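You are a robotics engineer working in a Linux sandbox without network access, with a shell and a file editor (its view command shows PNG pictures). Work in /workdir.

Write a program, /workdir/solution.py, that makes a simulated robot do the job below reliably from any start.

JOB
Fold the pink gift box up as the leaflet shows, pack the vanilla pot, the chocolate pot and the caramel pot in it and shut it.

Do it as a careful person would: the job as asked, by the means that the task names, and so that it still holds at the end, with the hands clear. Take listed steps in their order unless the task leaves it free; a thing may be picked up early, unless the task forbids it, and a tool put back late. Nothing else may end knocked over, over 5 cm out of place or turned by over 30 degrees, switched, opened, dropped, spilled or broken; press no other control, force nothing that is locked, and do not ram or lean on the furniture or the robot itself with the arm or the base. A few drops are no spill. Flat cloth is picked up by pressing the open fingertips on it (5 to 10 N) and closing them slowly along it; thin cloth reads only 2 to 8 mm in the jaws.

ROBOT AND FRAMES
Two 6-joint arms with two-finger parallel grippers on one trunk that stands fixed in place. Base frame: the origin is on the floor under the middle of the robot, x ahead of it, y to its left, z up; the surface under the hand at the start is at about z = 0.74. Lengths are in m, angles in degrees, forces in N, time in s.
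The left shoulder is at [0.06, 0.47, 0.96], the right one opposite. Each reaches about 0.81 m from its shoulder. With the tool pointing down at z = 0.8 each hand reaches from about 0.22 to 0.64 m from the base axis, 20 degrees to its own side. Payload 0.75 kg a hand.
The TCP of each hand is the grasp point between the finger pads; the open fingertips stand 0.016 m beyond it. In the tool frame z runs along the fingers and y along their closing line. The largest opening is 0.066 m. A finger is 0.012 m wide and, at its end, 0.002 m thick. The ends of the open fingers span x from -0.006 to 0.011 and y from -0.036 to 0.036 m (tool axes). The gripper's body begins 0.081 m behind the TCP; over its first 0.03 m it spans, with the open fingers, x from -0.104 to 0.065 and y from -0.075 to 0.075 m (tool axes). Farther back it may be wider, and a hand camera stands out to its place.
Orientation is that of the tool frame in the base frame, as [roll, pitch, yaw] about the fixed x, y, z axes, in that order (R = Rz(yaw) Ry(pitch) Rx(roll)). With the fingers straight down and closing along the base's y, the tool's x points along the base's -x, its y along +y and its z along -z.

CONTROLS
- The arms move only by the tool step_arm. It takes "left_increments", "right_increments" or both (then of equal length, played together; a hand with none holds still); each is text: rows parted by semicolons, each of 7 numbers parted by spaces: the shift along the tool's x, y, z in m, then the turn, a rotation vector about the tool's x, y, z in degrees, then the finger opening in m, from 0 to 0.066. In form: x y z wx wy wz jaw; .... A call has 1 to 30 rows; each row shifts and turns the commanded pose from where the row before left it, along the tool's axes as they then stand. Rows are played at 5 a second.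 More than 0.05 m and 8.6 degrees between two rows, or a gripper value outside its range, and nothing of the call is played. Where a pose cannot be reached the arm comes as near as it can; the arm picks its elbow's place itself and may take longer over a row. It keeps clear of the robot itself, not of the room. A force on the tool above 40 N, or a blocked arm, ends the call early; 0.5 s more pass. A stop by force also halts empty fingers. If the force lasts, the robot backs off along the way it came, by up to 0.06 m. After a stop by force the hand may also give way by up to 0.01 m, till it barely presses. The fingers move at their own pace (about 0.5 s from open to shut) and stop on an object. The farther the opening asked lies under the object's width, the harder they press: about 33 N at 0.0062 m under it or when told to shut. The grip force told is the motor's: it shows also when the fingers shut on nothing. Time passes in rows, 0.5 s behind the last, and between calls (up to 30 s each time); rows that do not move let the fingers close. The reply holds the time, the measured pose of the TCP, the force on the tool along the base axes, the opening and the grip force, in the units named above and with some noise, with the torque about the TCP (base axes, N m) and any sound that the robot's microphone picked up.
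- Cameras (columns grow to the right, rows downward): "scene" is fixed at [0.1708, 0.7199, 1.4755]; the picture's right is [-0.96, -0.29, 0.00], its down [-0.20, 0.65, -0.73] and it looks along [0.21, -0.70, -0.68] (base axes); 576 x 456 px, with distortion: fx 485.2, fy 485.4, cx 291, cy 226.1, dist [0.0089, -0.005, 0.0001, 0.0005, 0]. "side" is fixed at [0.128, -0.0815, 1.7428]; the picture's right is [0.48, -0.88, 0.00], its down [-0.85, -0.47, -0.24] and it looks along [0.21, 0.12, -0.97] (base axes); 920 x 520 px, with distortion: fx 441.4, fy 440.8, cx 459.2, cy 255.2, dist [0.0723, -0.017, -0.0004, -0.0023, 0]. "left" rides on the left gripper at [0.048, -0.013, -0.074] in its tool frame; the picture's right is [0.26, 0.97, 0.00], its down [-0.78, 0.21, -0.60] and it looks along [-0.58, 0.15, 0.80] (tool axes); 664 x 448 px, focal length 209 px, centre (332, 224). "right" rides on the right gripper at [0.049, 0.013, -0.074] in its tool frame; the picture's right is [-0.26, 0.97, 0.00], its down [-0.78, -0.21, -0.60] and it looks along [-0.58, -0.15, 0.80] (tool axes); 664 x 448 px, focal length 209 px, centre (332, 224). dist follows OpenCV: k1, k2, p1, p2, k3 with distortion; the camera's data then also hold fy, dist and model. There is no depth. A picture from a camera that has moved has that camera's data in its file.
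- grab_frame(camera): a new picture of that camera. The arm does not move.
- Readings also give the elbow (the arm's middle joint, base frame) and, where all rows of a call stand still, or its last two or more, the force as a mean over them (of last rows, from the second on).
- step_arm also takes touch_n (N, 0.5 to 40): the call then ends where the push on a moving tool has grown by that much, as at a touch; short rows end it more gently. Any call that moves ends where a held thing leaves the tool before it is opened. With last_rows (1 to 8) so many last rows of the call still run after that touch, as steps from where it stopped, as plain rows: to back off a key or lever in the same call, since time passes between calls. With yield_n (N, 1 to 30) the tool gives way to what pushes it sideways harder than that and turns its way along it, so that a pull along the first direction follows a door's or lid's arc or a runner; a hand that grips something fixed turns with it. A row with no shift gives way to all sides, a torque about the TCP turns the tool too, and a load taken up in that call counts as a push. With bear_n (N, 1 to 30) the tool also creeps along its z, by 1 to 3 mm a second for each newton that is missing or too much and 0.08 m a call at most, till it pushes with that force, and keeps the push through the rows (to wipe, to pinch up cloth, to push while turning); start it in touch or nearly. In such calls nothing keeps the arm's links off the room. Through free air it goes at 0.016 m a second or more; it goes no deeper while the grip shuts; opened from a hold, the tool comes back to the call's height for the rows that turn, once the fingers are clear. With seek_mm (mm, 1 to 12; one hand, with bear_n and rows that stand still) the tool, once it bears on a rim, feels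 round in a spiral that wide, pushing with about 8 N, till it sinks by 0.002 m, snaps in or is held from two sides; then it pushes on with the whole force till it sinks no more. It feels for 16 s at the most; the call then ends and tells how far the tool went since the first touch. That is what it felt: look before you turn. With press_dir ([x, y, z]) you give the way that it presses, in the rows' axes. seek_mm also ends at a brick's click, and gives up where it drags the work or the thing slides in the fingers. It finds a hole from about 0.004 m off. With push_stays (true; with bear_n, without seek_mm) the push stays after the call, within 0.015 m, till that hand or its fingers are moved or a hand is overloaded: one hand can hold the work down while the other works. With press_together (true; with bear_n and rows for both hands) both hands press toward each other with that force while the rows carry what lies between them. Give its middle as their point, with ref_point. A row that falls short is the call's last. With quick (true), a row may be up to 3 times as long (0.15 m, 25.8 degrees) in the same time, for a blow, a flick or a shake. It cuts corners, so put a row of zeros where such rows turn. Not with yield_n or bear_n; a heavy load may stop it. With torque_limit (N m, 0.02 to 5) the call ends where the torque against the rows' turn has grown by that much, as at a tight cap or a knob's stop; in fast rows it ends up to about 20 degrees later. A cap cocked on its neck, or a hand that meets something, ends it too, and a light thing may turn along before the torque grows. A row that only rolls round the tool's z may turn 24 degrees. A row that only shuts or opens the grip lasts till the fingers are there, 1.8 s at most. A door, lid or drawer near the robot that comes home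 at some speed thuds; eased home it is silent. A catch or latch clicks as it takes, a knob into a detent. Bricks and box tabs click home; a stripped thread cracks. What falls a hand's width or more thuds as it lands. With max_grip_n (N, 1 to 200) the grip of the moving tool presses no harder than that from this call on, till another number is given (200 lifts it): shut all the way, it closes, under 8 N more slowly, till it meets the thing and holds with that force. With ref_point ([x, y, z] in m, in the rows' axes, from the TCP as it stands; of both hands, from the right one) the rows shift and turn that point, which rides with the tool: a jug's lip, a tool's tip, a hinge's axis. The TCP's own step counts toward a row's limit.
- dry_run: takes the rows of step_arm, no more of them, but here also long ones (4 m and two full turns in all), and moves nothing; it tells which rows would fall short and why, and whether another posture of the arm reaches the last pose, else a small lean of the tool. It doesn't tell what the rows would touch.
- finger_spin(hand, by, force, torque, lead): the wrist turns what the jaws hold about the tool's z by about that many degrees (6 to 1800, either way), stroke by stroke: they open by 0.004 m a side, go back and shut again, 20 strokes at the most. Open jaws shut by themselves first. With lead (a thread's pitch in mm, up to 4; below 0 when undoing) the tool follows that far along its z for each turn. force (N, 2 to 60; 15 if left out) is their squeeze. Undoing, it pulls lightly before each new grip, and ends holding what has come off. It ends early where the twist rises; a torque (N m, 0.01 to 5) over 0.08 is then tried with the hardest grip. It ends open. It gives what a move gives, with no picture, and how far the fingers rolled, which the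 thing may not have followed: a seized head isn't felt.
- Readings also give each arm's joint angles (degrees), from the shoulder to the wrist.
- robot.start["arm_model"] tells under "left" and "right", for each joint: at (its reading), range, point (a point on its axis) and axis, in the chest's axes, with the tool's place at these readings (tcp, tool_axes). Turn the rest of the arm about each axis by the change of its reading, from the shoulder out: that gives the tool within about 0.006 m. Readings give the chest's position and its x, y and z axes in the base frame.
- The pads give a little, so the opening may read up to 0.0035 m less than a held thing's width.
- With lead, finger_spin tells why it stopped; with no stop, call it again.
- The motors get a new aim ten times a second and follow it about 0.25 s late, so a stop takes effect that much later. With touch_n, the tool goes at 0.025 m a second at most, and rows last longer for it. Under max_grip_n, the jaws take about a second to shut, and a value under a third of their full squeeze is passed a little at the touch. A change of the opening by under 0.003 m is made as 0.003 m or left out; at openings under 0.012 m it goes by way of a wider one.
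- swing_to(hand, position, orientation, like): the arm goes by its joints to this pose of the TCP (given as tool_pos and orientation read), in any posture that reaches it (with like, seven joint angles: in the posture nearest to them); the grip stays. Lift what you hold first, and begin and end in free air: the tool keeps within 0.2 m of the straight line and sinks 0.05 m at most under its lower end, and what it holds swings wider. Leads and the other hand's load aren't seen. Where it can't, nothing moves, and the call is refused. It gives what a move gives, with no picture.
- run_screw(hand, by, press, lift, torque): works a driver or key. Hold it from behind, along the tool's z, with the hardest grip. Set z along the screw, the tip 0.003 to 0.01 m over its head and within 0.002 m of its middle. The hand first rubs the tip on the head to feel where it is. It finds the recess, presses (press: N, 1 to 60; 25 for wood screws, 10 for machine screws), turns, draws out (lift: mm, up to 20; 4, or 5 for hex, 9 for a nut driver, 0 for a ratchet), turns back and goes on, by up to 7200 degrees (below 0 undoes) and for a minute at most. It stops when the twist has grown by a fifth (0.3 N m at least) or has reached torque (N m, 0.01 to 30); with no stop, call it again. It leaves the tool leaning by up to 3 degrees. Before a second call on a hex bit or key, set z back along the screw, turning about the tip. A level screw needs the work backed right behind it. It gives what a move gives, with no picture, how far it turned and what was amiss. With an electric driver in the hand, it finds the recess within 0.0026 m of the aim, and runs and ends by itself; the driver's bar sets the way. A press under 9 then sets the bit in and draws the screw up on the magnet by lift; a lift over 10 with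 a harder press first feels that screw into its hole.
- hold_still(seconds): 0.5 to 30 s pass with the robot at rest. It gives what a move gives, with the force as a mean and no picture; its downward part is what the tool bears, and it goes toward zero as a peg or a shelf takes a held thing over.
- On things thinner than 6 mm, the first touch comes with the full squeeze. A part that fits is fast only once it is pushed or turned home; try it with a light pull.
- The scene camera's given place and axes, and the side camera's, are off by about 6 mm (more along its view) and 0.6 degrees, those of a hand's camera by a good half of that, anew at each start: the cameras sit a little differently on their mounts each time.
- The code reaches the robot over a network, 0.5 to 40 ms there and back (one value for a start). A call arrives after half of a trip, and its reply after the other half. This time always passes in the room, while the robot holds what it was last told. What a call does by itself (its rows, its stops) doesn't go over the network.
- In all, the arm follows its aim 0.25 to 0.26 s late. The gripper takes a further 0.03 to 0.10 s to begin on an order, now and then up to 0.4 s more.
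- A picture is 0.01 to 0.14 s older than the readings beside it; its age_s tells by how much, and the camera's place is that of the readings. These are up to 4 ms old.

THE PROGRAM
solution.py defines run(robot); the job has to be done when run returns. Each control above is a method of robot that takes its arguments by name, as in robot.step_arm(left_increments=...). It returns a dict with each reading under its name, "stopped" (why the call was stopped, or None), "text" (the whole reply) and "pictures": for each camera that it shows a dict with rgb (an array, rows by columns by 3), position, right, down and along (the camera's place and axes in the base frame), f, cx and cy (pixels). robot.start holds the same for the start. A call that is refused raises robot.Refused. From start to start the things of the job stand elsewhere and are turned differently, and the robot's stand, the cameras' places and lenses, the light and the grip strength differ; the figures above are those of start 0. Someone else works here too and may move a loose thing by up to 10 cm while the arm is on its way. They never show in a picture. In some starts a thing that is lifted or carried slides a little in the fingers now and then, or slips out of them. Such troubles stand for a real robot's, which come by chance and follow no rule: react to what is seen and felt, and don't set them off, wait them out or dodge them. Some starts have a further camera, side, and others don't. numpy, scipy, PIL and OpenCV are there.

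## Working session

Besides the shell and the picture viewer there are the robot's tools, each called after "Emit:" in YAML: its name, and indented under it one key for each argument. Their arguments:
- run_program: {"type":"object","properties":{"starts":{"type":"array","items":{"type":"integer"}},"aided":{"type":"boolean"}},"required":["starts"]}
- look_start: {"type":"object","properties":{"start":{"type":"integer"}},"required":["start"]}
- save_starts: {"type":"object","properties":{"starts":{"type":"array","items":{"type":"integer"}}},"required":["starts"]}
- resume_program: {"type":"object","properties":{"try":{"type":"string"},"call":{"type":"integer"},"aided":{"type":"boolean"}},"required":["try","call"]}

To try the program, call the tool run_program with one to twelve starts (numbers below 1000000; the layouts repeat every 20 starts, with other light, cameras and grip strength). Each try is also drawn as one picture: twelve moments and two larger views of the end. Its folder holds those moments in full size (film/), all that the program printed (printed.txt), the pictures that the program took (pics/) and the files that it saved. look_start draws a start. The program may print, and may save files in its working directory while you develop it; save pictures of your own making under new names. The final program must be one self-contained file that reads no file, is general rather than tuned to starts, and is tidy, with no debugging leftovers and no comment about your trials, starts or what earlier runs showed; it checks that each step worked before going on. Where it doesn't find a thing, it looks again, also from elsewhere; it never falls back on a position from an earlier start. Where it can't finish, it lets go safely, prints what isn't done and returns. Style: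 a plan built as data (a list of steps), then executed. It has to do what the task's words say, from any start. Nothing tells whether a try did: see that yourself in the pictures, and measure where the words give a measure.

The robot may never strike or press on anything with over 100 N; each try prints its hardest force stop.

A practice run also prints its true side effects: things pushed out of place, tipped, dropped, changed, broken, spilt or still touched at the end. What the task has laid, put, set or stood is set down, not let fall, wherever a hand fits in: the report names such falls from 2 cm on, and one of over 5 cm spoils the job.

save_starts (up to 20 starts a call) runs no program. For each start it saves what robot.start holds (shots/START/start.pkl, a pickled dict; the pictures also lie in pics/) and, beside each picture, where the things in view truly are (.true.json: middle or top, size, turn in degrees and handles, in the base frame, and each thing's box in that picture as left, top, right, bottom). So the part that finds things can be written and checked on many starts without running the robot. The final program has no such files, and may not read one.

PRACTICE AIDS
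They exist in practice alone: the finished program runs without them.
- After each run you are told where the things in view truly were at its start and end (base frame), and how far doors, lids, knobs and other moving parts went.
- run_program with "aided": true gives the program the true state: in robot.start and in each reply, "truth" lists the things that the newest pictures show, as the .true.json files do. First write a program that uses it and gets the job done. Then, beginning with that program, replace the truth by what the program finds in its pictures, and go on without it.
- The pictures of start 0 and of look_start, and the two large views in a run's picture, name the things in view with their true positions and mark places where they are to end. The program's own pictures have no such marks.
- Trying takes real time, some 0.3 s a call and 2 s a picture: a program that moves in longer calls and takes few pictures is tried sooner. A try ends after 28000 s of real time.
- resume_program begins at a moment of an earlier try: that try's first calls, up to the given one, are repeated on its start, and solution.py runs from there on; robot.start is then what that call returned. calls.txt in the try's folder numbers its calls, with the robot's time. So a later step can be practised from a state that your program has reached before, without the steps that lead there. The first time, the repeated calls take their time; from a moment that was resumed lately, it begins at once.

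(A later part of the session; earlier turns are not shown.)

```bash
cd /workdir; cat src/p3_arm.py src/p4_worker.py
```

```text
from p2_vision import *


# ---------------------------------------------------------------- moving

# A waypoint: the true pose of the fingertips' middle, the opening, and the force (N) to push with.
Spot = namedtuple("Spot", "pose jaw push", defaults=(None, np.zeros(3)))
JOINT_STIFFNESS = np.array([75, 240, 300, 60, 140, 15])
SAG = np.radians([0, -0.125, -0.1, -0.42, -0.2, -1.2])
FRICTION = np.radians([[0.16, 0.28, 0.25, 0.2, 0.21, 0.13], [0, 0.06, 0.04, 0, 0, 0]])


def between(a, b, share):
    return frame(a[:3, 3] + share * (b[:3, 3] - a[:3, 3]), a[:3, :3] @ turn(share * turn_of(inv(a) @ b)))


def distance(a, b, step, swing):
    """How many steps of that length (m) and swing (degrees) lie between two poses."""
    return max(norm(a[:3, 3] - b[:3, 3]) / step, np.degrees(norm(turn_of(inv(a) @ b))) / swing)


class Arm:
    """One arm: its readings, and commands that lead it by as much as its joints' friction holds it back."""

    def __init__(self, hand, chain, start):
        self.hand, self.chain, self.lag = hand, chain, np.zeros((2, 6))
        self.read(start)
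        self.command, self.jaw, self.push, self.aim = self.pose, self.width, np.zeros(3), self.joints

    def read(self, reply):
        hand = self.hand
        axes = Rotation.from_euler("xyz", reply[hand + "_orientation"], degrees=True).as_matrix()
        self.pose = frame(reply[hand + "_tool_pos"], axes)
        self.joints = self.chain.solve(self.pose, np.radians(reply[hand + "_joint angles"])[Chain.JOINTS])[0]
        self.width, self.grip = reply[hand + "_gripper_width"], reply[hand + "_grasp_force"]
        self.force = np.array(reply[hand + "_wrist_force"])

    def dead_band(self, joints):
        """Least and greatest lead of the command at which each joint stays at rest."""
        tool, points, axes = self.chain.forward(joints)
        masses = [(0.35 * points[1] + 0.65 * points[2], 0.9, 2), ((points[2] + points[3]) / 2, 0.32, 3),
                  ((points[3] + points[4]) / 2, 0.41, 4), ((points[4] + points[5]) / 2, 0.12, 5),
                  (apply(tool, (-0.02, 0, -0.105)), 0.95, 6)]
        load = np.array([sum(m * np.cross(c - points[j], (0, 0, -9.81)) @ axes[j] for c, m, k in masses if j < k)
                         for j in range(6)])
        sag, friction = SAG * load, FRICTION[0] + FRICTION[1] * np.abs(load)
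        return np.array([sag - friction, sag + friction]) + self.lag

    def give(self, joints, push):
        """How far the joints yield when the fingertips push with that force."""
        tool, points, axes = self.chain.forward(joints)
        return np.cross(axes, (tool @ TIP)[:3, 3] - points) @ push / JOINT_STIFFNESS

    def origin(self):
        """Where the next move begins: a pushing arm goes on from its aim, a free one from where it is."""
        return self.aim if self.push.any() else self.joints

    def rows(self, path, before):
        """Text rows for a path of (joint angles, jaw, push) that begins at the given joint angles."""
        before = before + self.give(before, self.push)
        lead = self.chain.solve(self.command, before)[0] - before
        rows = []
        for self.aim, self.jaw, self.push in path:
            give = self.give(self.aim, self.push)
            joints = self.aim + give
            low, high = self.dead_band(joints)
            lead = np.clip(np.clip(lead, low, high) + 6 * (joints - before) + 0.4 * give, low, high)
            pose = self.chain.forward(joints + lead)[0]
            pose = between(self.command, pose, 1 / max(1, distance(self.command, pose, 0.048, 8.4)))
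            step = inv(self.command) @ pose
            rows.append(" ".join("%.6f" % n for n in (*step[:3, 3], *np.degrees(turn_of(step)), self.jaw)))
            self.command, before = pose, joints
        self.leading = (lead - low) / (high - low)
        return "; ".join(rows)

    def learn(self):
        """After a free move: what is left of the error is the joints' sag in this posture."""
        if np.abs(self.aim - self.joints).max() < np.radians(1.5):
            share = 0.2 + 0.5 * np.array([1 - self.leading, self.leading])
            lag = np.clip(self.lag + share * (self.aim - self.joints), -0.01, 0.01)
            low, high = self.dead_band(self.joints) - self.lag + lag
            self.lag = lag + np.outer([-0.5, 0.5], np.maximum(np.radians(0.1) - (high - low), 0))


class Rig:
    """The robot, moved in terms of where its fingertips truly are."""

    def __init__(self, robot):
        self.robot, start = robot, robot.start
        chest = frame(start["chest position"], np.transpose(start["chest axes"]))
        self.chains = {h: Chain(start["arm_model"][h], chest) for h in HANDS}
        self.arms = {h: Arm(h, self.chains[h], start) for h in HANDS}
        self.tracker = Tracker(self.chains)
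        self.reply, self.clicks = start, 0

    def take(self, reply):
        self.reply = reply
        self.clicks += any(line.startswith("heard") and "click" in line for line in reply["text"].splitlines())
        for arm in self.arms.values():
            arm.read(reply)

    def wait(self, seconds):
        self.take(self.robot.hold_still(seconds=seconds))

    def anchor(self, hand):
        """Rows only shift the commanded pose. A swing to where the hand is makes that pose known."""
        arm = self.arms[hand]
        goal = arm.chain.forward(arm.joints + arm.dead_band(arm.joints).mean(0))[0]
        try:
            self.take(self.robot.swing_to(
                hand=hand, position=goal[:3, 3].tolist(), like=self.reply[hand + "_joint angles"],
                orientation=Rotation.from_matrix(goal[:3, :3]).as_euler("xyz", True).tolist()))
        except self.robot.Refused:
            goal = arm.pose
        arm.command, arm.aim, arm.push = goal, arm.joints, np.zeros(3)

    def picture(self, camera):
        data = self.robot.grab_frame(camera=camera)["pictures"][camera]
        return Picture(camera, data, {h: a.joints for h, a in self.arms.items()},
                       {h: a.width for h, a in self.arms.items()})

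    def tip(self, hand):
        """True pose of the point midway between the fingertips."""
        return self.tracker.tool(hand, self.arms[hand].joints) @ TIP

    def joints_for(self, hand, tip, near):
        tracker = self.tracker
        offsets, play = tracker.x[tracker.OFFSETS[hand]], nudge(tracker.x[tracker.PLAY[hand]])
        joints, miss = self.chains[hand].solve(tip @ inv(TIP) @ inv(play), near + offsets, safe=True)
        return joints - offsets, miss

    def straight_path(self, hand, way, step=25 * MM, swing=5.5):
        """Joint angles, opening and push, row by row through the waypoints; and the worst miss."""
        arm, path, worst = self.arms[hand], [], 0
        joints = arm.origin()
        here = Spot(self.tracker.tool(hand, joints) @ TIP, arm.jaw, arm.push)
        for spot in way:
            spot = spot._replace(jaw=here.jaw if spot.jaw is None else spot.jaw)
            count = int(max(distance(here.pose, spot.pose, step, swing), norm(spot.push - here.push) / 6)) + 1
            for share in np.arange(1, count + 1) / count:
                goal, miss = self.joints_for(hand, between(here.pose, spot.pose, share), joints)
                parts, worst = int(np.degrees(np.abs(goal - joints).max()) / 12) + 1, max(worst, miss)
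                path += [(q, spot.jaw, here.push + share * (spot.push - here.push))
                         for q in np.linspace(joints, goal, parts + 1)[1:]]
                joints = goal
            here = spot
        return path, worst

    def joint_path(self, hand, way):
        """Like straight_path, but each joint turns evenly: for long ways through free air."""
        arm, path = self.arms[hand], []
        joints, jaw = arm.origin(), arm.jaw
        for spot in way:
            tool = spot.pose @ inv(TIP)
            alike = distance(arm.chain.forward(joints)[0], tool, 0.15, 12) < 1
            goal, miss = self.joints_for(hand, spot.pose, joints if alike else arm.chain.posture(tool))
            poses = [arm.chain.forward(q)[0] for q in np.linspace(joints, goal, 9)]
            count = int(max(8 * max(distance(a, b, 30 * MM, 6.5) for a, b in zip(poses, poses[1:])),
                            np.degrees(np.abs(goal - joints).max()) / 12)) + 1
            jaw = jaw if spot.jaw is None else spot.jaw
            path += [(q, jaw, np.zeros(3)) for q in np.linspace(joints, goal, count + 1)[1:]]
            joints = goal
        return path, miss

    def play(self, paths, free=False, **options):
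        """Play the hands' paths together. After a free move, one that touches nothing firm, the arms learn."""
        count = max(len(path) for path in paths.values())
        paths = {hand: path + path[-1:] * (count - len(path)) for hand, path in paths.items()}
        for first in range(0, count, 30):
            rows = {}
            for hand, path in paths.items():
                arm = self.arms[hand]
                rows[hand + "_increments"] = arm.rows(path[first:first + 30], arm.aim if first else arm.origin())
            try:
                self.take(self.robot.step_arm(**rows, **options))
                stopped = self.reply["stopped"]
            except self.robot.Refused as refusal:
                stopped = str(refusal)
            if stopped:
                for hand in paths:
                    self.anchor(hand)
                raise Trouble(stopped)
        if free:
            for hand in paths:
                self.arms[hand].learn()
from p3_arm import *


# ---------------------------------------------------------------- working at the box

def tool_axes(yaw=0.0, lean_u=0.0, lean_v=0.0):
    """Tool axes in the box frame. At yaw 0 the jaws close along u with the camera in front;
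    the leans (degrees) tip the gripper's body toward +u and +v."""
    return turn(np.radians([-lean_v, lean_u, 0.0])) @ turn(np.radians(yaw + 90) * W) @ np.diag([-1.0, 1, -1])


def axes_from(body, camera):
    """Tool axes with the gripper's body in one direction from the tips, and its camera toward another."""
    z = -unit(body)
    x = unit(camera - z * (camera @ z))
    return np.c_[x, np.cross(z, x), z]


def jaw_line(axes, toward):
    """The closing line of the jaws, pointing that way."""
    return axes[:, 1] * np.sign(axes[:, 1] @ toward)


class Aim(namedtuple("Aim", "point axes jaw push", defaults=(None, 0))):
    """A waypoint in the box frame (mm): the point midway between the fingertips, the tool's axes,
    the opening (None keeps it) and the push (N; a number pushes down)."""

    def moved(self, u=0, v=0, w=0):
        return self._replace(point=np.add(self.point, (u, v, w)))

    def back(self, length):
        return self._replace(point=self.point - length * self.axes[:, 2])

    def opened(self, jaw):
        return self._replace(jaw=jaw)

    def pushing(self, push):
        return self._replace(push=push)


class Worker(Rig):
    """Moves and looks, all relative to the box."""
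    PARKING = {LEFT: (0.31, 0.39, 0.90), RIGHT: (0.31, -0.15, 0.92)}
    LEAST_MATCH = 0.55

    def __init__(self, robot):
        super().__init__(robot)
        self.engaged = dict.fromkeys(HANDS)
        self.packed = []
        for hand in HANDS:
            self.anchor(hand)

    def angle(self, name):
        return self.tracker.angle(name)

    def width(self, hand):
        return self.arms[hand].width / MM

    def spot(self, aim):
        desk = self.tracker.desk()
        push = -aim.push * W if np.isscalar(aim.push) else desk[:3, :3] @ aim.push
        return Spot(desk @ frame(np.multiply(aim.point, MM), aim.axes), None if aim.jaw is None else aim.jaw * MM, push)

    def aim_at(self, pose):
        pose = inv(self.tracker.desk()) @ pose
        return Aim(pose[:3, 3] / MM, pose[:3, :3])

    def here(self, hand):
        return self.aim_at(self.tip(hand))

    def gap_to(self, hand, aim):
        return norm(self.here(hand).point - aim.point)

    # ---- moving

    def both(self, ways, step=25, swing=5.5, slack=5, **options):
        """Straight moves of one or both hands through their aims, in steps of that many mm and degrees."""
        paths = {}
        for hand, way in ways.items():
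            paths[hand], miss = self.straight_path(hand, [self.spot(aim) for aim in way], step * MM, swing)
            if miss > slack * MM:
                raise Trouble(f"the {hand} hand cannot reach there")
        self.play(paths, **options)

    def go(self, hand, *aims, **options):
        self.both({hand: aims}, **options)

    def glide(self, hand, *aims, **options):
        """A move that meets nothing but air or a loose flap."""
        self.go(hand, *aims, free=True, **options)

    def settle(self, hand, *aims, tries=1, **options):
        """Glide, then make good what is left of the error."""
        self.glide(hand, *aims, **options)
        for _ in range(tries):
            if self.gap_to(hand, aims[-1]) > 0.8:
                self.glide(hand, aims[-1])

    def squeeze(self, hand, jaw, rows=4, **options):
        """Move the jaws alone."""
        arm = self.arms[hand]
        arm.jaw = jaw * MM
        self.take(self.robot.step_arm(**{hand + "_increments": "; ".join([f"0 0 0 0 0 0 {arm.jaw:.4f}"] * rows)},
                                      **options))

    def pinch(self, hands, aim_for):
        """Shut the jaws on a sheet of card, and check that it is between them."""
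        self.both({hand: [aim_for(hand).opened(jaw) for jaw in (22, 12, 4, 0, 0, 0)] for hand in hands}, max_grip_n=200)
        for hand in hands:
            self.engaged[hand] = "pinch"
            if not 0.4 < self.width(hand) < 4:
                raise Trouble(f"the {hand} hand missed the card")

    def withdraw(self, hand, length=70):
        """Open the jaws a little and draw the hand back along its fingers."""
        if self.engaged[hand]:
            self.engaged[hand] = None
            here, jaw = self.here(hand), min(self.width(hand) + 16, 66)
            self.go(hand, here.opened(jaw), here, here.back(10), here.back(length), slack=np.inf, max_grip_n=200)

    def obstacles(self, hand):
        other = self.arms[LEFT if hand == RIGHT else RIGHT]
        parts = np.vstack([(part[:, None] + part).reshape(-1, 3) / 2 for part in hand_parts(other.width)])
        return np.vstack([self.tracker.faces(), apply(self.tracker.tool(other.hand, other.joints), parts)]
                         + [cap + POT_SKIN for cap in self.tracker.pots.values()])

    def parking(self, hand):
        axes = turn(-np.pi / 2 * W) @ tool_axes(0, -8 if hand == LEFT else 8)
        return self.aim_at(frame(self.PARKING[hand], axes)).opened(66)

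    def travel(self, hand, aim):
        """A long way through free air, by the shortest of some routes that keeps well off everything."""
        self.withdraw(hand)
        here, points, best = self.here(hand), self.obstacles(hand), (np.inf, None)
        for detour, height in lattice((0, 1), (0, 100, 140, 180, 220)):
            rise, drop = (a.moved(w=max(height - a.point[2], 0)) for a in (here, aim))
            way = [rise] + [self.parking(hand)] * int(detour) + [drop, aim]
            path, miss = self.joint_path(hand, [self.spot(a) for a in way])
            if miss > 5 * MM:
                continue
            gaps = np.array([clearance(self.tracker.tool(hand, joints), jaw, points) for joints, jaw, _ in path]) / MM
            best = min(best, (len(path) + (np.maximum(20 - gaps, 0) ** 2).sum() / 10, path), key=lambda b: b[0])
            if gaps.min() > 20:
                break
        if best[1] is None:
            raise Trouble(f"the {hand} hand cannot reach there")
        self.play({hand: best[1]}, free=True)
        if self.gap_to(hand, aim) > 6:
            self.anchor(hand)
            self.glide(hand, aim)

    def park(self, hand):
        if self.gap_to(hand, self.parking(hand)) > 20:
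            self.travel(hand, self.parking(hand))

    def approach(self, hand, aim):
        """Travel to a place near the work and look from there; follow the box if it has moved."""
        for _ in range(3):
            self.travel(hand, aim)
            self.look(hand)
            if self.gap_to(hand, aim) < 15:
                return
        raise Trouble("the box keeps moving")

    def hold_floor(self, hand, aim):
        """Pin the box to the table with one shut hand."""
        if self.engaged[hand] != "floor" or self.gap_to(hand, aim) > 8:
            self.travel(hand, aim.moved(w=100).pushing(0))
            self.engaged[hand] = "floor"
            self.glide(hand, aim.moved(w=14).pushing(0))
            self.go(hand, aim.moved(w=0.5).pushing(0), aim, step=6)

    def slide_box(self, place, press, drag=0.0):
        """With both hands on it, slide the box to a place (x, y), squared to the robot."""
        tracker = self.tracker
        goal = frame((*place, tracker.x[2]), turn(-np.pi / 2 * W))
        holds = {hand: self.here(hand) for hand in HANDS}
        for _ in range(2):
            start = tracker.desk()
            shares = np.linspace(0, 1, int(distance(start, goal, 5 * MM, 1.5)) + 2)
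            paths = {}
            for hand, hold in holds.items():
                local = frame(hold.point * MM, hold.axes)
                push = unit((goal @ local - start @ local)[:3, 3]) * drag - press * W
                way = [Spot(between(start, goal, share) @ local, None, push) for share in shares]
                paths[hand] = self.straight_path(hand, way + [Spot(goal @ local, None, -press * W)])[0]
            self.play(paths)
            left, right = (self.tip(hand)[:3, 3] for hand in HANDS)
            span, held = right - left, holds[RIGHT].point - holds[LEFT].point
            yaw = np.arctan2(span[1], span[0]) - np.arctan2(held[1], held[0])
            middle = (left + right - turn(yaw * W) @ (holds[LEFT].point + holds[RIGHT].point) * MM) / 2
            tracker.reset([0, 1, 5], [3 * MM, 3 * MM, 0.03], [*middle[:2], yaw])
            if distance(tracker.desk(), goal, 4 * MM, 1.5) < 1:
                break

    # ---- looking

    def look(self, *cameras, folds=None):
        """Bring the belief up to date. Folds that were just worked on come with their likely angles."""
        tracker, pictures = self.tracker, [self.picture(camera) for camera in cameras]
        tracker.loosen(2 * MM)
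        if folds:
            tracker.search_folds(pictures, folds)
        before = tracker.x.copy(), tracker.cov.copy()
        match = tracker.update(pictures)
        if match < self.LEAST_MATCH:
            after = tracker.x, tracker.cov
            tracker.x, tracker.cov = before
            pictures += [self.picture(camera) for camera in (*HANDS, "scene") if camera not in cameras]
            tracker.search_box(pictures)
            if tracker.update(pictures, 45) < max(match + 0.1, self.LEAST_MATCH):
                tracker.x, tracker.cov = after
        return pictures[0]

    def inspect(self, hand, **folds):
        """After work on some folds: draw back and see where they have come to rest."""
        self.withdraw(hand)
        if self.width(hand) < 60:
            self.glide(hand, self.here(hand).opened(66), slack=np.inf)
        self.look(hand, "scene", folds={name.replace("_", " "): angle for name, angle in folds.items()})
```

```bash
cd /workdir; cat src/p5_skills.py src/p6_ends.py
```

```text
from p4_worker import *


# ---------------------------------------------------------------- the flat blank

FOLDING_PLACE, CLOSING_PLACE, PACKING_PLACE = (0.346, 0.176), (0.348, 0.125), (0.345, 0.06)
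SET_SECONDS = 8
FLOOR_HOLDS = {"flat": Aim((75, 25, 1), tool_axes(-70, 22, -10), 0, 14),
               RIGHT: Aim((75, -8, 1), tool_axes(180, 22, -10), 0, 16),
               LEFT: Aim((-55, 0, 1), tool_axes(90, -8, -3), 0, 14)}


def find_blank(job):
    """Find the flat blank and set the cameras by it; from the parking places if it doesn't show from here."""
    tracker = job.tracker
    for attempt in range(2):
        pictures = [job.picture(camera) for camera in (*HANDS, "scene")]
        before = tracker.x.copy(), tracker.cov.copy()
        for picture in pictures[:2]:
            tracker.seat_camera(picture)
        tracker.search_box(pictures)
        if tracker.update(pictures, 45) > 0.7:
            return
        tracker.x, tracker.cov = before
        job.both({hand: [job.parking(hand).moved(w=60 + 40 * attempt)] for hand in HANDS}, slack=np.inf)
    raise Trouble("the blank is not in sight")


def drag_blank(job):
    """Slide the blank under two shut hands to where both arms reach all of it."""
    holds = {LEFT: Aim((-185, 15, 1.5), tool_axes(0, 0, 5), 0), RIGHT: Aim((185, 15, 1.5), tool_axes(0, 15, 10), 0)}
    goal = frame((*FOLDING_PLACE, TABLE_Z), turn(-np.pi / 2 * W))
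    for _ in range(8):
        for height in (100, 25):
            job.both({hand: [aim.moved(w=height).opened(66)] for hand, aim in holds.items()}, free=True, slack=30)
            before = job.tracker.desk()
            job.look(*HANDS)
            if distance(job.tracker.desk(), goal, 7 * MM, 2.5) < 1 and height == 25:
                return
            if distance(job.tracker.desk(), before, 20 * MM, 6) > 1:
                job.both({hand: [job.here(hand).moved(w=100 - height)] for hand in HANDS}, slack=30)
                break
        else:
            job.both({hand: [aim.moved(w=12)] for hand, aim in holds.items()}, free=True)
            job.both({hand: [aim, aim.pushing(7)] for hand, aim in holds.items()}, step=6)
            job.slide_box(FOLDING_PLACE, press=7, drag=5)
            job.both({hand: [aim, aim.moved(w=15)] for hand, aim in holds.items()})
    raise Trouble("the blank does not stay in place")


def pry(job, name, edge, outward, roll, grip):
    """Start a flap that lies flat: one fingertip stands on the card, the other nips the flap's
    edge, and the hand rolls about the first."""
    heel = np.array([*edge, 0]) - 65.5 * outward
    upright = tool_axes(90 if outward[1] else 0)

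    def aim(width, angle, lift=0):
        way = outward * cos(angle) + W * sin(angle)
        return Aim(heel + way * (2 + width / 2) + lift * W, turn(np.cross(outward, W) * np.radians(angle)) @ upright, width)

    if edge[0] < 0:
        job.hold_floor(RIGHT, FLOOR_HOLDS["flat"])
    else:
        job.park(RIGHT)
    angle, press = -1.3, 19
    job.approach(LEFT, aim(66, angle, 50))
    job.settle(LEFT, aim(66, angle, 9), tries=2, max_grip_n=grip)
    job.engaged[LEFT] = "pry"
    job.go(LEFT, aim(66, angle, 1.5), aim(66, angle).pushing(press), step=4)
    job.squeeze(LEFT, 42)
    width = job.width(LEFT)
    for angles, least in ((np.r_[ramp(angle, 1, 0.25), ramp(1, 3, 0.5), ramp(3, 14, 1)], 55),
                          (ramp(14, roll, 1.5), 47), ([roll] * 20, 47)):
        if job.width(LEFT) > least:
            job.go(LEFT, *[aim(width - 7 * (a / 42) ** 2, a).opened(42).pushing(press) for a in angles])
            angle = angles[-1]
    width = job.width(LEFT)
    wider = min(width + 7, 66)
    job.go(LEFT, aim(width, angle, 0.5).pushing(0.3 * press), aim(wider, angle, 4), aim(wider, angle, 10),
           aim(wider, angle / 2, 45), aim(66, 0, 70))
    job.engaged[LEFT] = None
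    job.inspect(LEFT, **{name: max(angle / 2, 0)})


# ---------------------------------------------------------------- front and back walls, ears

def wall_frame(wall, angle):
    """The foot of a long wall at that angle, the way up it, and its inner side."""
    way = V if wall == "back" else -V
    return 51 * way + 0.75 * W, way * cos(angle) + W * sin(angle), W * cos(angle) - way * sin(angle)


def fold_front(job):
    """Push the front wall well past upright with one finger, so that it springs back to about upright."""
    axes = tool_axes(90, -20, -3)

    def aim(angle, gap=0, force=0):
        foot, up, inner = wall_frame("front", angle)
        hang = np.interp(angle, [20, 50], [8, 13]) * wall_frame("front", max(angle, 90))[1]
        tip = foot + 55.8 * up - hang - np.interp(angle, [20, 90, 150], [0, 0.75, 3.3]) * inner + 22 * U - gap * V
        return Aim(tip + 33 * jaw_line(axes, V), axes, 66, force * inner + np.interp(angle, [30, 70], [3, 0]) * V * (force > 0))

    job.hold_floor(RIGHT, FLOOR_HOLDS["flat"])
    job.approach(LEFT, aim(job.angle("front"), 7).moved(w=60))
    start = max(job.angle("front"), 13)
    job.glide(LEFT, aim(start, 7).moved(w=15))
    job.settle(LEFT, aim(start, 7))
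    job.engaged[LEFT] = "push"
    job.go(LEFT, aim(start, 0, 0.5), step=4)
    job.go(LEFT, *[aim(angle, 0, np.interp(angle, [20, 160], [1, 4])) for angle in ramp(start, 151, 3)])
    job.wait(SET_SECONDS)
    job.go(LEFT, *[aim(angle, 0, 1) for angle in ramp(151, 100, 4)], aim(95, 8))
    for side in HANDS:
        job.tracker.expect(side + " front ear", -4, 4)
    job.inspect(LEFT, front=86)


def from_left(angle, tilt, rise=0):
    """Tool axes that come from the left at a sheet that slopes up to the back, with the jaws across it."""
    _, up, inner = wall_frame("back", angle)
    return axes_from(cos(rise) * (sin(tilt) * up - cos(tilt) * U) + sin(rise) * inner, up)


def raise_back(job):
    """Slip a finger under the left wing and on under the lid, and swing lid and back wall upright."""
    def aim(angle, u=-80):
        _, up, inner = wall_frame("back", angle)
        axes = from_left(angle, np.interp(angle, [0, 90], [0, 35]), np.interp(angle, [0, 45, 90], [36, 18, 12]))
        return Aim((u, 51, 6 * cos(angle)) + 115 * up + 30 * jaw_line(axes, inner), axes, 60)

    job.hold_floor(RIGHT, FLOOR_HOLDS[RIGHT])
    start = job.angle("back") * (job.angle("back") > 6)
    job.approach(LEFT, aim(start, -168).moved(w=35))
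    job.settle(LEFT, aim(start, -160), tries=3)
    job.engaged[LEFT] = "push"
    job.go(LEFT, aim(start), step=8)
    job.go(LEFT, *[aim(angle) for angle in ramp(start, 90, 5)])
    job.wait(SET_SECONDS)
    job.go(LEFT, *[aim(angle) for angle in ramp(90, 50, 5)], aim(50, -140))
    job.tracker.expect("left wing", job.angle("left wing"), 8)
    job.inspect(LEFT, back=48)


def crease_back(job):
    """Pinch the lid near its hinge and fold the back wall far over; the lid bends back and stays out of the way."""
    def aim(angle, lid):
        foot, up, _ = wall_frame("back", angle)
        return Aim(foot + 55.8 * up - 84 * U + 20 * wall_frame("back", angle + lid)[1], from_left(angle + lid, 40), 0)

    job.hold_floor(RIGHT, FLOOR_HOLDS[RIGHT])
    job.approach(LEFT, aim(job.angle("back"), job.angle("lid")).opened(60).back(90))
    start, lid = job.angle("back"), job.angle("lid")
    job.engaged[LEFT] = "pinch"
    job.settle(LEFT, aim(start, lid).opened(50))
    job.pinch([LEFT], lambda _: aim(start, lid))
    job.go(LEFT, *[aim(*both) for both in ramp((start, lid), (120, -60), 3)])
    job.park(RIGHT)
    job.go(LEFT, *[aim(*both) for both in ramp((120, -60), (151, -65), 3)])
    job.wait(SET_SECONDS)
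    job.go(LEFT, *[aim(*both) for both in ramp((151, -65), (90, -39), 3)])
    job.withdraw(LEFT, 100)
    job.tracker.loosen(4 * MM)
    job.tracker.expect("left wing", 12, 6)
    job.inspect(LEFT, back=80, lid=-34)


def fold_ear(job, hand, wall):
    """Push an ear well past its place with the shut fingers while the other hand pins the floor."""
    name, out = f"{hand} {wall} ear", SIDE[hand] * U

    def aim(angle, gap=0):
        foot, up, inner = wall_frame(wall, job.angle(wall))
        along, outer = out * cos(angle) + inner * sin(angle), out * sin(angle) - inner * cos(angle)
        point = (foot + 103.5 * out + np.interp(angle, [0, 150], [29, 25]) * up
                 + np.interp(angle, [0, 50], [41, 38]) * along + (4.5 + gap) * outer)
        if wall == "front":
            axes = tool_axes(95, SIDE[hand] * 22, np.interp(angle, [0, 130], [0, 4]))
        elif hand == LEFT:
            axes = tool_axes(105, np.interp(angle, [0, 60], [-40, -36]), np.interp(angle, [0, 130], [-10, -20]))
        else:
            axes = tool_axes(70, np.interp(angle, [0, 90], [36, 22]), np.interp(angle, [0, 130], [0, -20]))
        return Aim(point, axes, 0)

    other = LEFT if hand == RIGHT else RIGHT
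    if job.engaged[hand]:
        job.park(hand)
    job.hold_floor(other, FLOOR_HOLDS[other])
    job.approach(hand, aim(job.angle(name), 10).back(70).opened(66))
    start = job.angle(name)
    job.glide(hand, aim(start, 10).back(40))
    job.engaged[hand] = "push"
    job.settle(hand, aim(start, 10))
    for first, last in ((start, max(start, 60)), (max(start, 60), 100), (100, 150)):
        job.glide(hand, *[aim(angle) for angle in ramp(first, last, 8)])
    job.wait(SET_SECONDS)
    job.glide(hand, *[aim(angle) for angle in ramp(150, 90, 8)], aim(90, 10))
    job.inspect(hand, **{name: 85, wall: min(job.angle(wall), 78 if wall == "front" else 70)})


def stand_wall(job, wall):
    """Pinch a long wall's left ear and bring the wall upright; the back wall is held there, and with it the box."""
    back = wall == "back"

    def aim(angle):
        foot, up, inner = wall_frame(wall, angle)
        lean = -14 + 0.9 * (92 - angle) if back else 2 - 0.9 * (92 - angle)
        return Aim(foot - 103.5 * U + (2.6 if back else 30) * up + 32.5 * inner, tool_axes(180, 0, lean), 0)

    job.park(RIGHT)
    job.approach(LEFT, aim(job.angle(wall)).moved(w=100 if back else 75).opened(66))
    start, end = min(job.angle(wall), 88), 92 if back else 95
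    job.engaged[LEFT] = "pinch"
    job.settle(LEFT, aim(start).moved(w=55).opened(30), aim(start).moved(w=20), aim(start).opened(30))
    job.pinch([LEFT], lambda _: aim(start))
    job.go(LEFT, *[aim(angle).pushing(4 * (angle - start) / (end - start)) for angle in ramp(start, end, 2)])
    job.tracker.expect(f"left {wall} ear", 90, 2)
    if back:
        job.go(LEFT, aim(end).pushing(16))
        job.tracker.expect(wall, 91, 2)
        job.engaged[LEFT] = "ear"
    else:
        job.wait(SET_SECONDS)
        job.go(LEFT, aim(90))
        job.inspect(LEFT, front=87)
from p5_skills import *


# ---------------------------------------------------------------- the end walls
# These moves lie in a plane across the end: places are (outward from the box's middle, up), in mm.

def slope(angle):
    return np.array([cos(angle), sin(angle)])


def end_aim(hand, tip, width, lean, push=0):
    """The outer fingertip at a place, the other a width inward of it, the hand leaning outward."""
    side = SIDE[hand]
    forward = np.interp(lean, [0, 28, 44], [-13, -2, 0]) if hand == LEFT else np.interp(lean, [0, 20, 44], [-18, -8, 2])
    out, up = np.array(tip) - width / 2 * slope(-lean)
    axes = turn(side * np.radians(lean) * V) @ tool_axes(0, 0, forward)
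    return Aim(np.array([side * out, -8 if hand == LEFT else 0, up]), axes, width, push)


def ridge(outer, top):
    """Where the top strip meets the inner wall, for these angles of outer wall and strip."""
    return np.array([105.8, 0.75]) + 55.9 * slope(outer) + 5 * slope(outer + top)


def clamp_end(job, hand, push=12):
    """Grip a locked end wall low down, which presses it home and holds the box."""
    def aim(height, jaw):
        return end_aim(hand, (103.3, height), 0, 0).opened(jaw)

    if job.engaged[hand] != "end":
        job.approach(hand, aim(95, 66))
        job.engaged[hand] = "end"
        job.glide(hand, aim(70, 30), aim(20, 30))
        job.go(hand, aim(8, 30), aim(5, 12), aim(3, 12).pushing(min(push, 4)))
        job.go(hand, *[aim(3, 0).pushing(min(push, 6))] * 3, aim(2, 0).pushing(push), max_grip_n=200)


def hold_for_end(job, hand):
    """The other hand holds the box: by the back ear while no end is locked, then by the locked end."""
    if hand == LEFT:
        clamp_end(job, RIGHT)
    elif job.engaged[LEFT] != "ear":
        stand_wall(job, "back")


def raise_end(job, hand):
    """Scoop the inner wall up, pinch it and pull the outer wall up by it."""
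    def scoop(angle):
        return end_aim(hand, ridge(np.interp(angle, [25, 63], [0, 4]), 5) + 54.3 * slope(angle) - 17 * slope(63), 30, 27)

    def pull(outer):
        inner = np.interp(outer, [4, 40, 80], [63, 75, 90])
        return end_aim(hand, ridge(outer, 5) + 39 * slope(inner), 0, 90 - inner)

    hold_for_end(job, hand)
    start = end_aim(hand, (230, 7), 30, 27)
    job.approach(hand, start.moved(w=100).opened(66))
    job.glide(hand, start.moved(w=15))
    job.settle(hand, start)
    job.engaged[hand] = "pinch"
    job.go(hand, *[scoop(angle) for angle in ramp(22, 63, 4)],
           *[end_aim(hand, ridge(4, 5) + 39 * slope(63), width, 27) for width in (20, 10, 1)],
           pull(4), pull(4), pull(4), max_grip_n=200)
    if not 0.4 < job.width(hand) < 4:
        raise Trouble(f"the {hand} hand missed the inner wall")
    job.go(hand, *[pull(angle) for angle in ramp(4, 80, 4)])
    if hand == RIGHT:
        job.slide_box(CLOSING_PLACE, press=2)
        job.go(LEFT, job.here(LEFT).moved(w=-1).pushing(16))
    job.wait(SET_SECONDS)
    job.go(hand, *[pull(angle) for angle in ramp(80, 48, 6)], pull(48).opened(40))
    job.withdraw(hand, 40)
    job.inspect(hand, **{hand + " outer": 42, hand + " inner": 25})


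def roll_over(job, hand):
    """Push the outer wall upright and the inner wall over and down, till both stand between the jaws."""
    def by_inner_tip(out, up, width, lean):
        return end_aim(hand, (out, up) + width * slope(-lean), width, lean)

    start = by_inner_tip(195, 72, 0, 25)
    job.travel(hand, start.moved(w=50))
    job.glide(hand, start)
    job.engaged[hand] = "push"
    for leg in ([(170, 74, 0, 25), (150, 84, 0, 27), (130, 90, 0, 30)], [(112, 91, 20, 36), (96, 87, 45, 44)],
                [(83, 77, 54, 44), (74, 66, 46, 34)], [(69, 55, 41, 20), (69, 44, 39, 8)]):
        job.glide(hand, *[by_inner_tip(*place) for place in leg], step=6, swing=4)
    job.glide(hand, end_aim(hand, (107.5, 42), 32, -2))
    for name, angle, spread in (("outer", 88, 3), ("top", 18, 10), ("inner", 125, 10)):
        job.tracker.expect(f"{hand} {name}", angle, spread)
    job.look(hand)


def slide_down(job, hand, grip, push):
    """Clamp both walls lightly near the top and rub down: the inner wall goes along and bends the strip over."""
    def aim(height, force=0):
        return end_aim(hand, (106.5, height), 6.5, -2, force).opened(0)

    job.glide(hand, *[end_aim(hand, (107, 44), width, -2) for width in (28, 22, 16, 12, 9)], max_grip_n=grip)
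    job.go(hand, *[aim(44)] * 14)
    clicks = job.clicks
    job.go(hand, aim(43, 8), aim(42, 16), step=1)
    for height in (41, 40, 39, 37, 35):
        if job.clicks == clicks:
            job.go(hand, *[aim(height, push)] * 6, step=1)


def roll_strip(job, hand, lean=56, height=38):
    """Lean far out, nip the strip's ridge against the outer wall, and roll the hand upright to turn the strip in."""
    def aim(lean, strip, gap=0, push=0):
        width = (np.array([106, height]) - ridge(90, strip)) @ slope(-lean) + 0.75
        return end_aim(hand, (106, height), width + gap, lean, push)

    here = job.here(hand).point[2]
    loose = end_aim(hand, (106.5, here), 6, 0)
    job.go(hand, loose.opened(0), loose.opened(12), *[aim(angle, 30, 8) for angle in (5, 20, 42, lean)],
           step=6, swing=4, max_grip_n=22)
    job.glide(hand, aim(lean, 30, 8))
    job.go(hand, aim(lean, 30, 4), aim(lean, 30, 0, 2), *[aim(lean, 35, 0, 10).opened(0)] * 5)
    clicks = job.clicks
    for angle in ramp(lean, 12, 9):
        job.go(hand, aim(angle, min(95, 35 + 1.4 * (lean - angle)), 0, 10).opened(0), swing=2)
    if job.clicks == clicks:
        job.wait(6)
    last = end_aim(hand, (106, 40), 8, 12)
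    job.go(hand, last.opened(0), last.opened(24), end_aim(hand, (103.3, 45), 0, 0).opened(30), max_grip_n=200)


def lock_end(job, hand):
    """Roll the inner wall over and work the strip round till the tab clicks into the floor."""
    hold_for_end(job, hand)
    clicks = job.clicks
    roll_over(job, hand)
    for grip, push in ((19, 26), (17, 24), (21, 26), (15, 24)):
        if job.clicks == clicks:
            slide_down(job, hand, grip, push)
        if job.clicks == clicks:
            roll_strip(job, hand)
    job.withdraw(hand)
    if job.clicks > clicks:
        for name in ("front", "back", hand + " outer", hand + " front ear", hand + " back ear"):
            job.tracker.expect(name, 89.5, 0.7)
        job.tracker.expect(hand + " top", 94, 2)
        job.tracker.expect(hand + " inner", 85, 2)
        job.inspect(hand, **{hand + " outer": 89.5})
    else:
        job.inspect(hand, **{hand + " outer": 60, hand + " top": 40, hand + " inner": 80})
        raise Trouble("the tab has not clicked")


def slide_to_pots(job):
    """Take the box by both ends to where the right hand reaches all of its floor."""
    for hand in HANDS:
        clamp_end(job, hand, push=2)
    job.slide_box(PACKING_PLACE, press=2)
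    for hand in HANDS:
        job.withdraw(hand, 100)
    job.park(LEFT)
    job.inspect(RIGHT)
    if norm(job.tracker.x[:2] - PACKING_PLACE) > 20 * MM:
        raise Trouble("the box has not come along")
```

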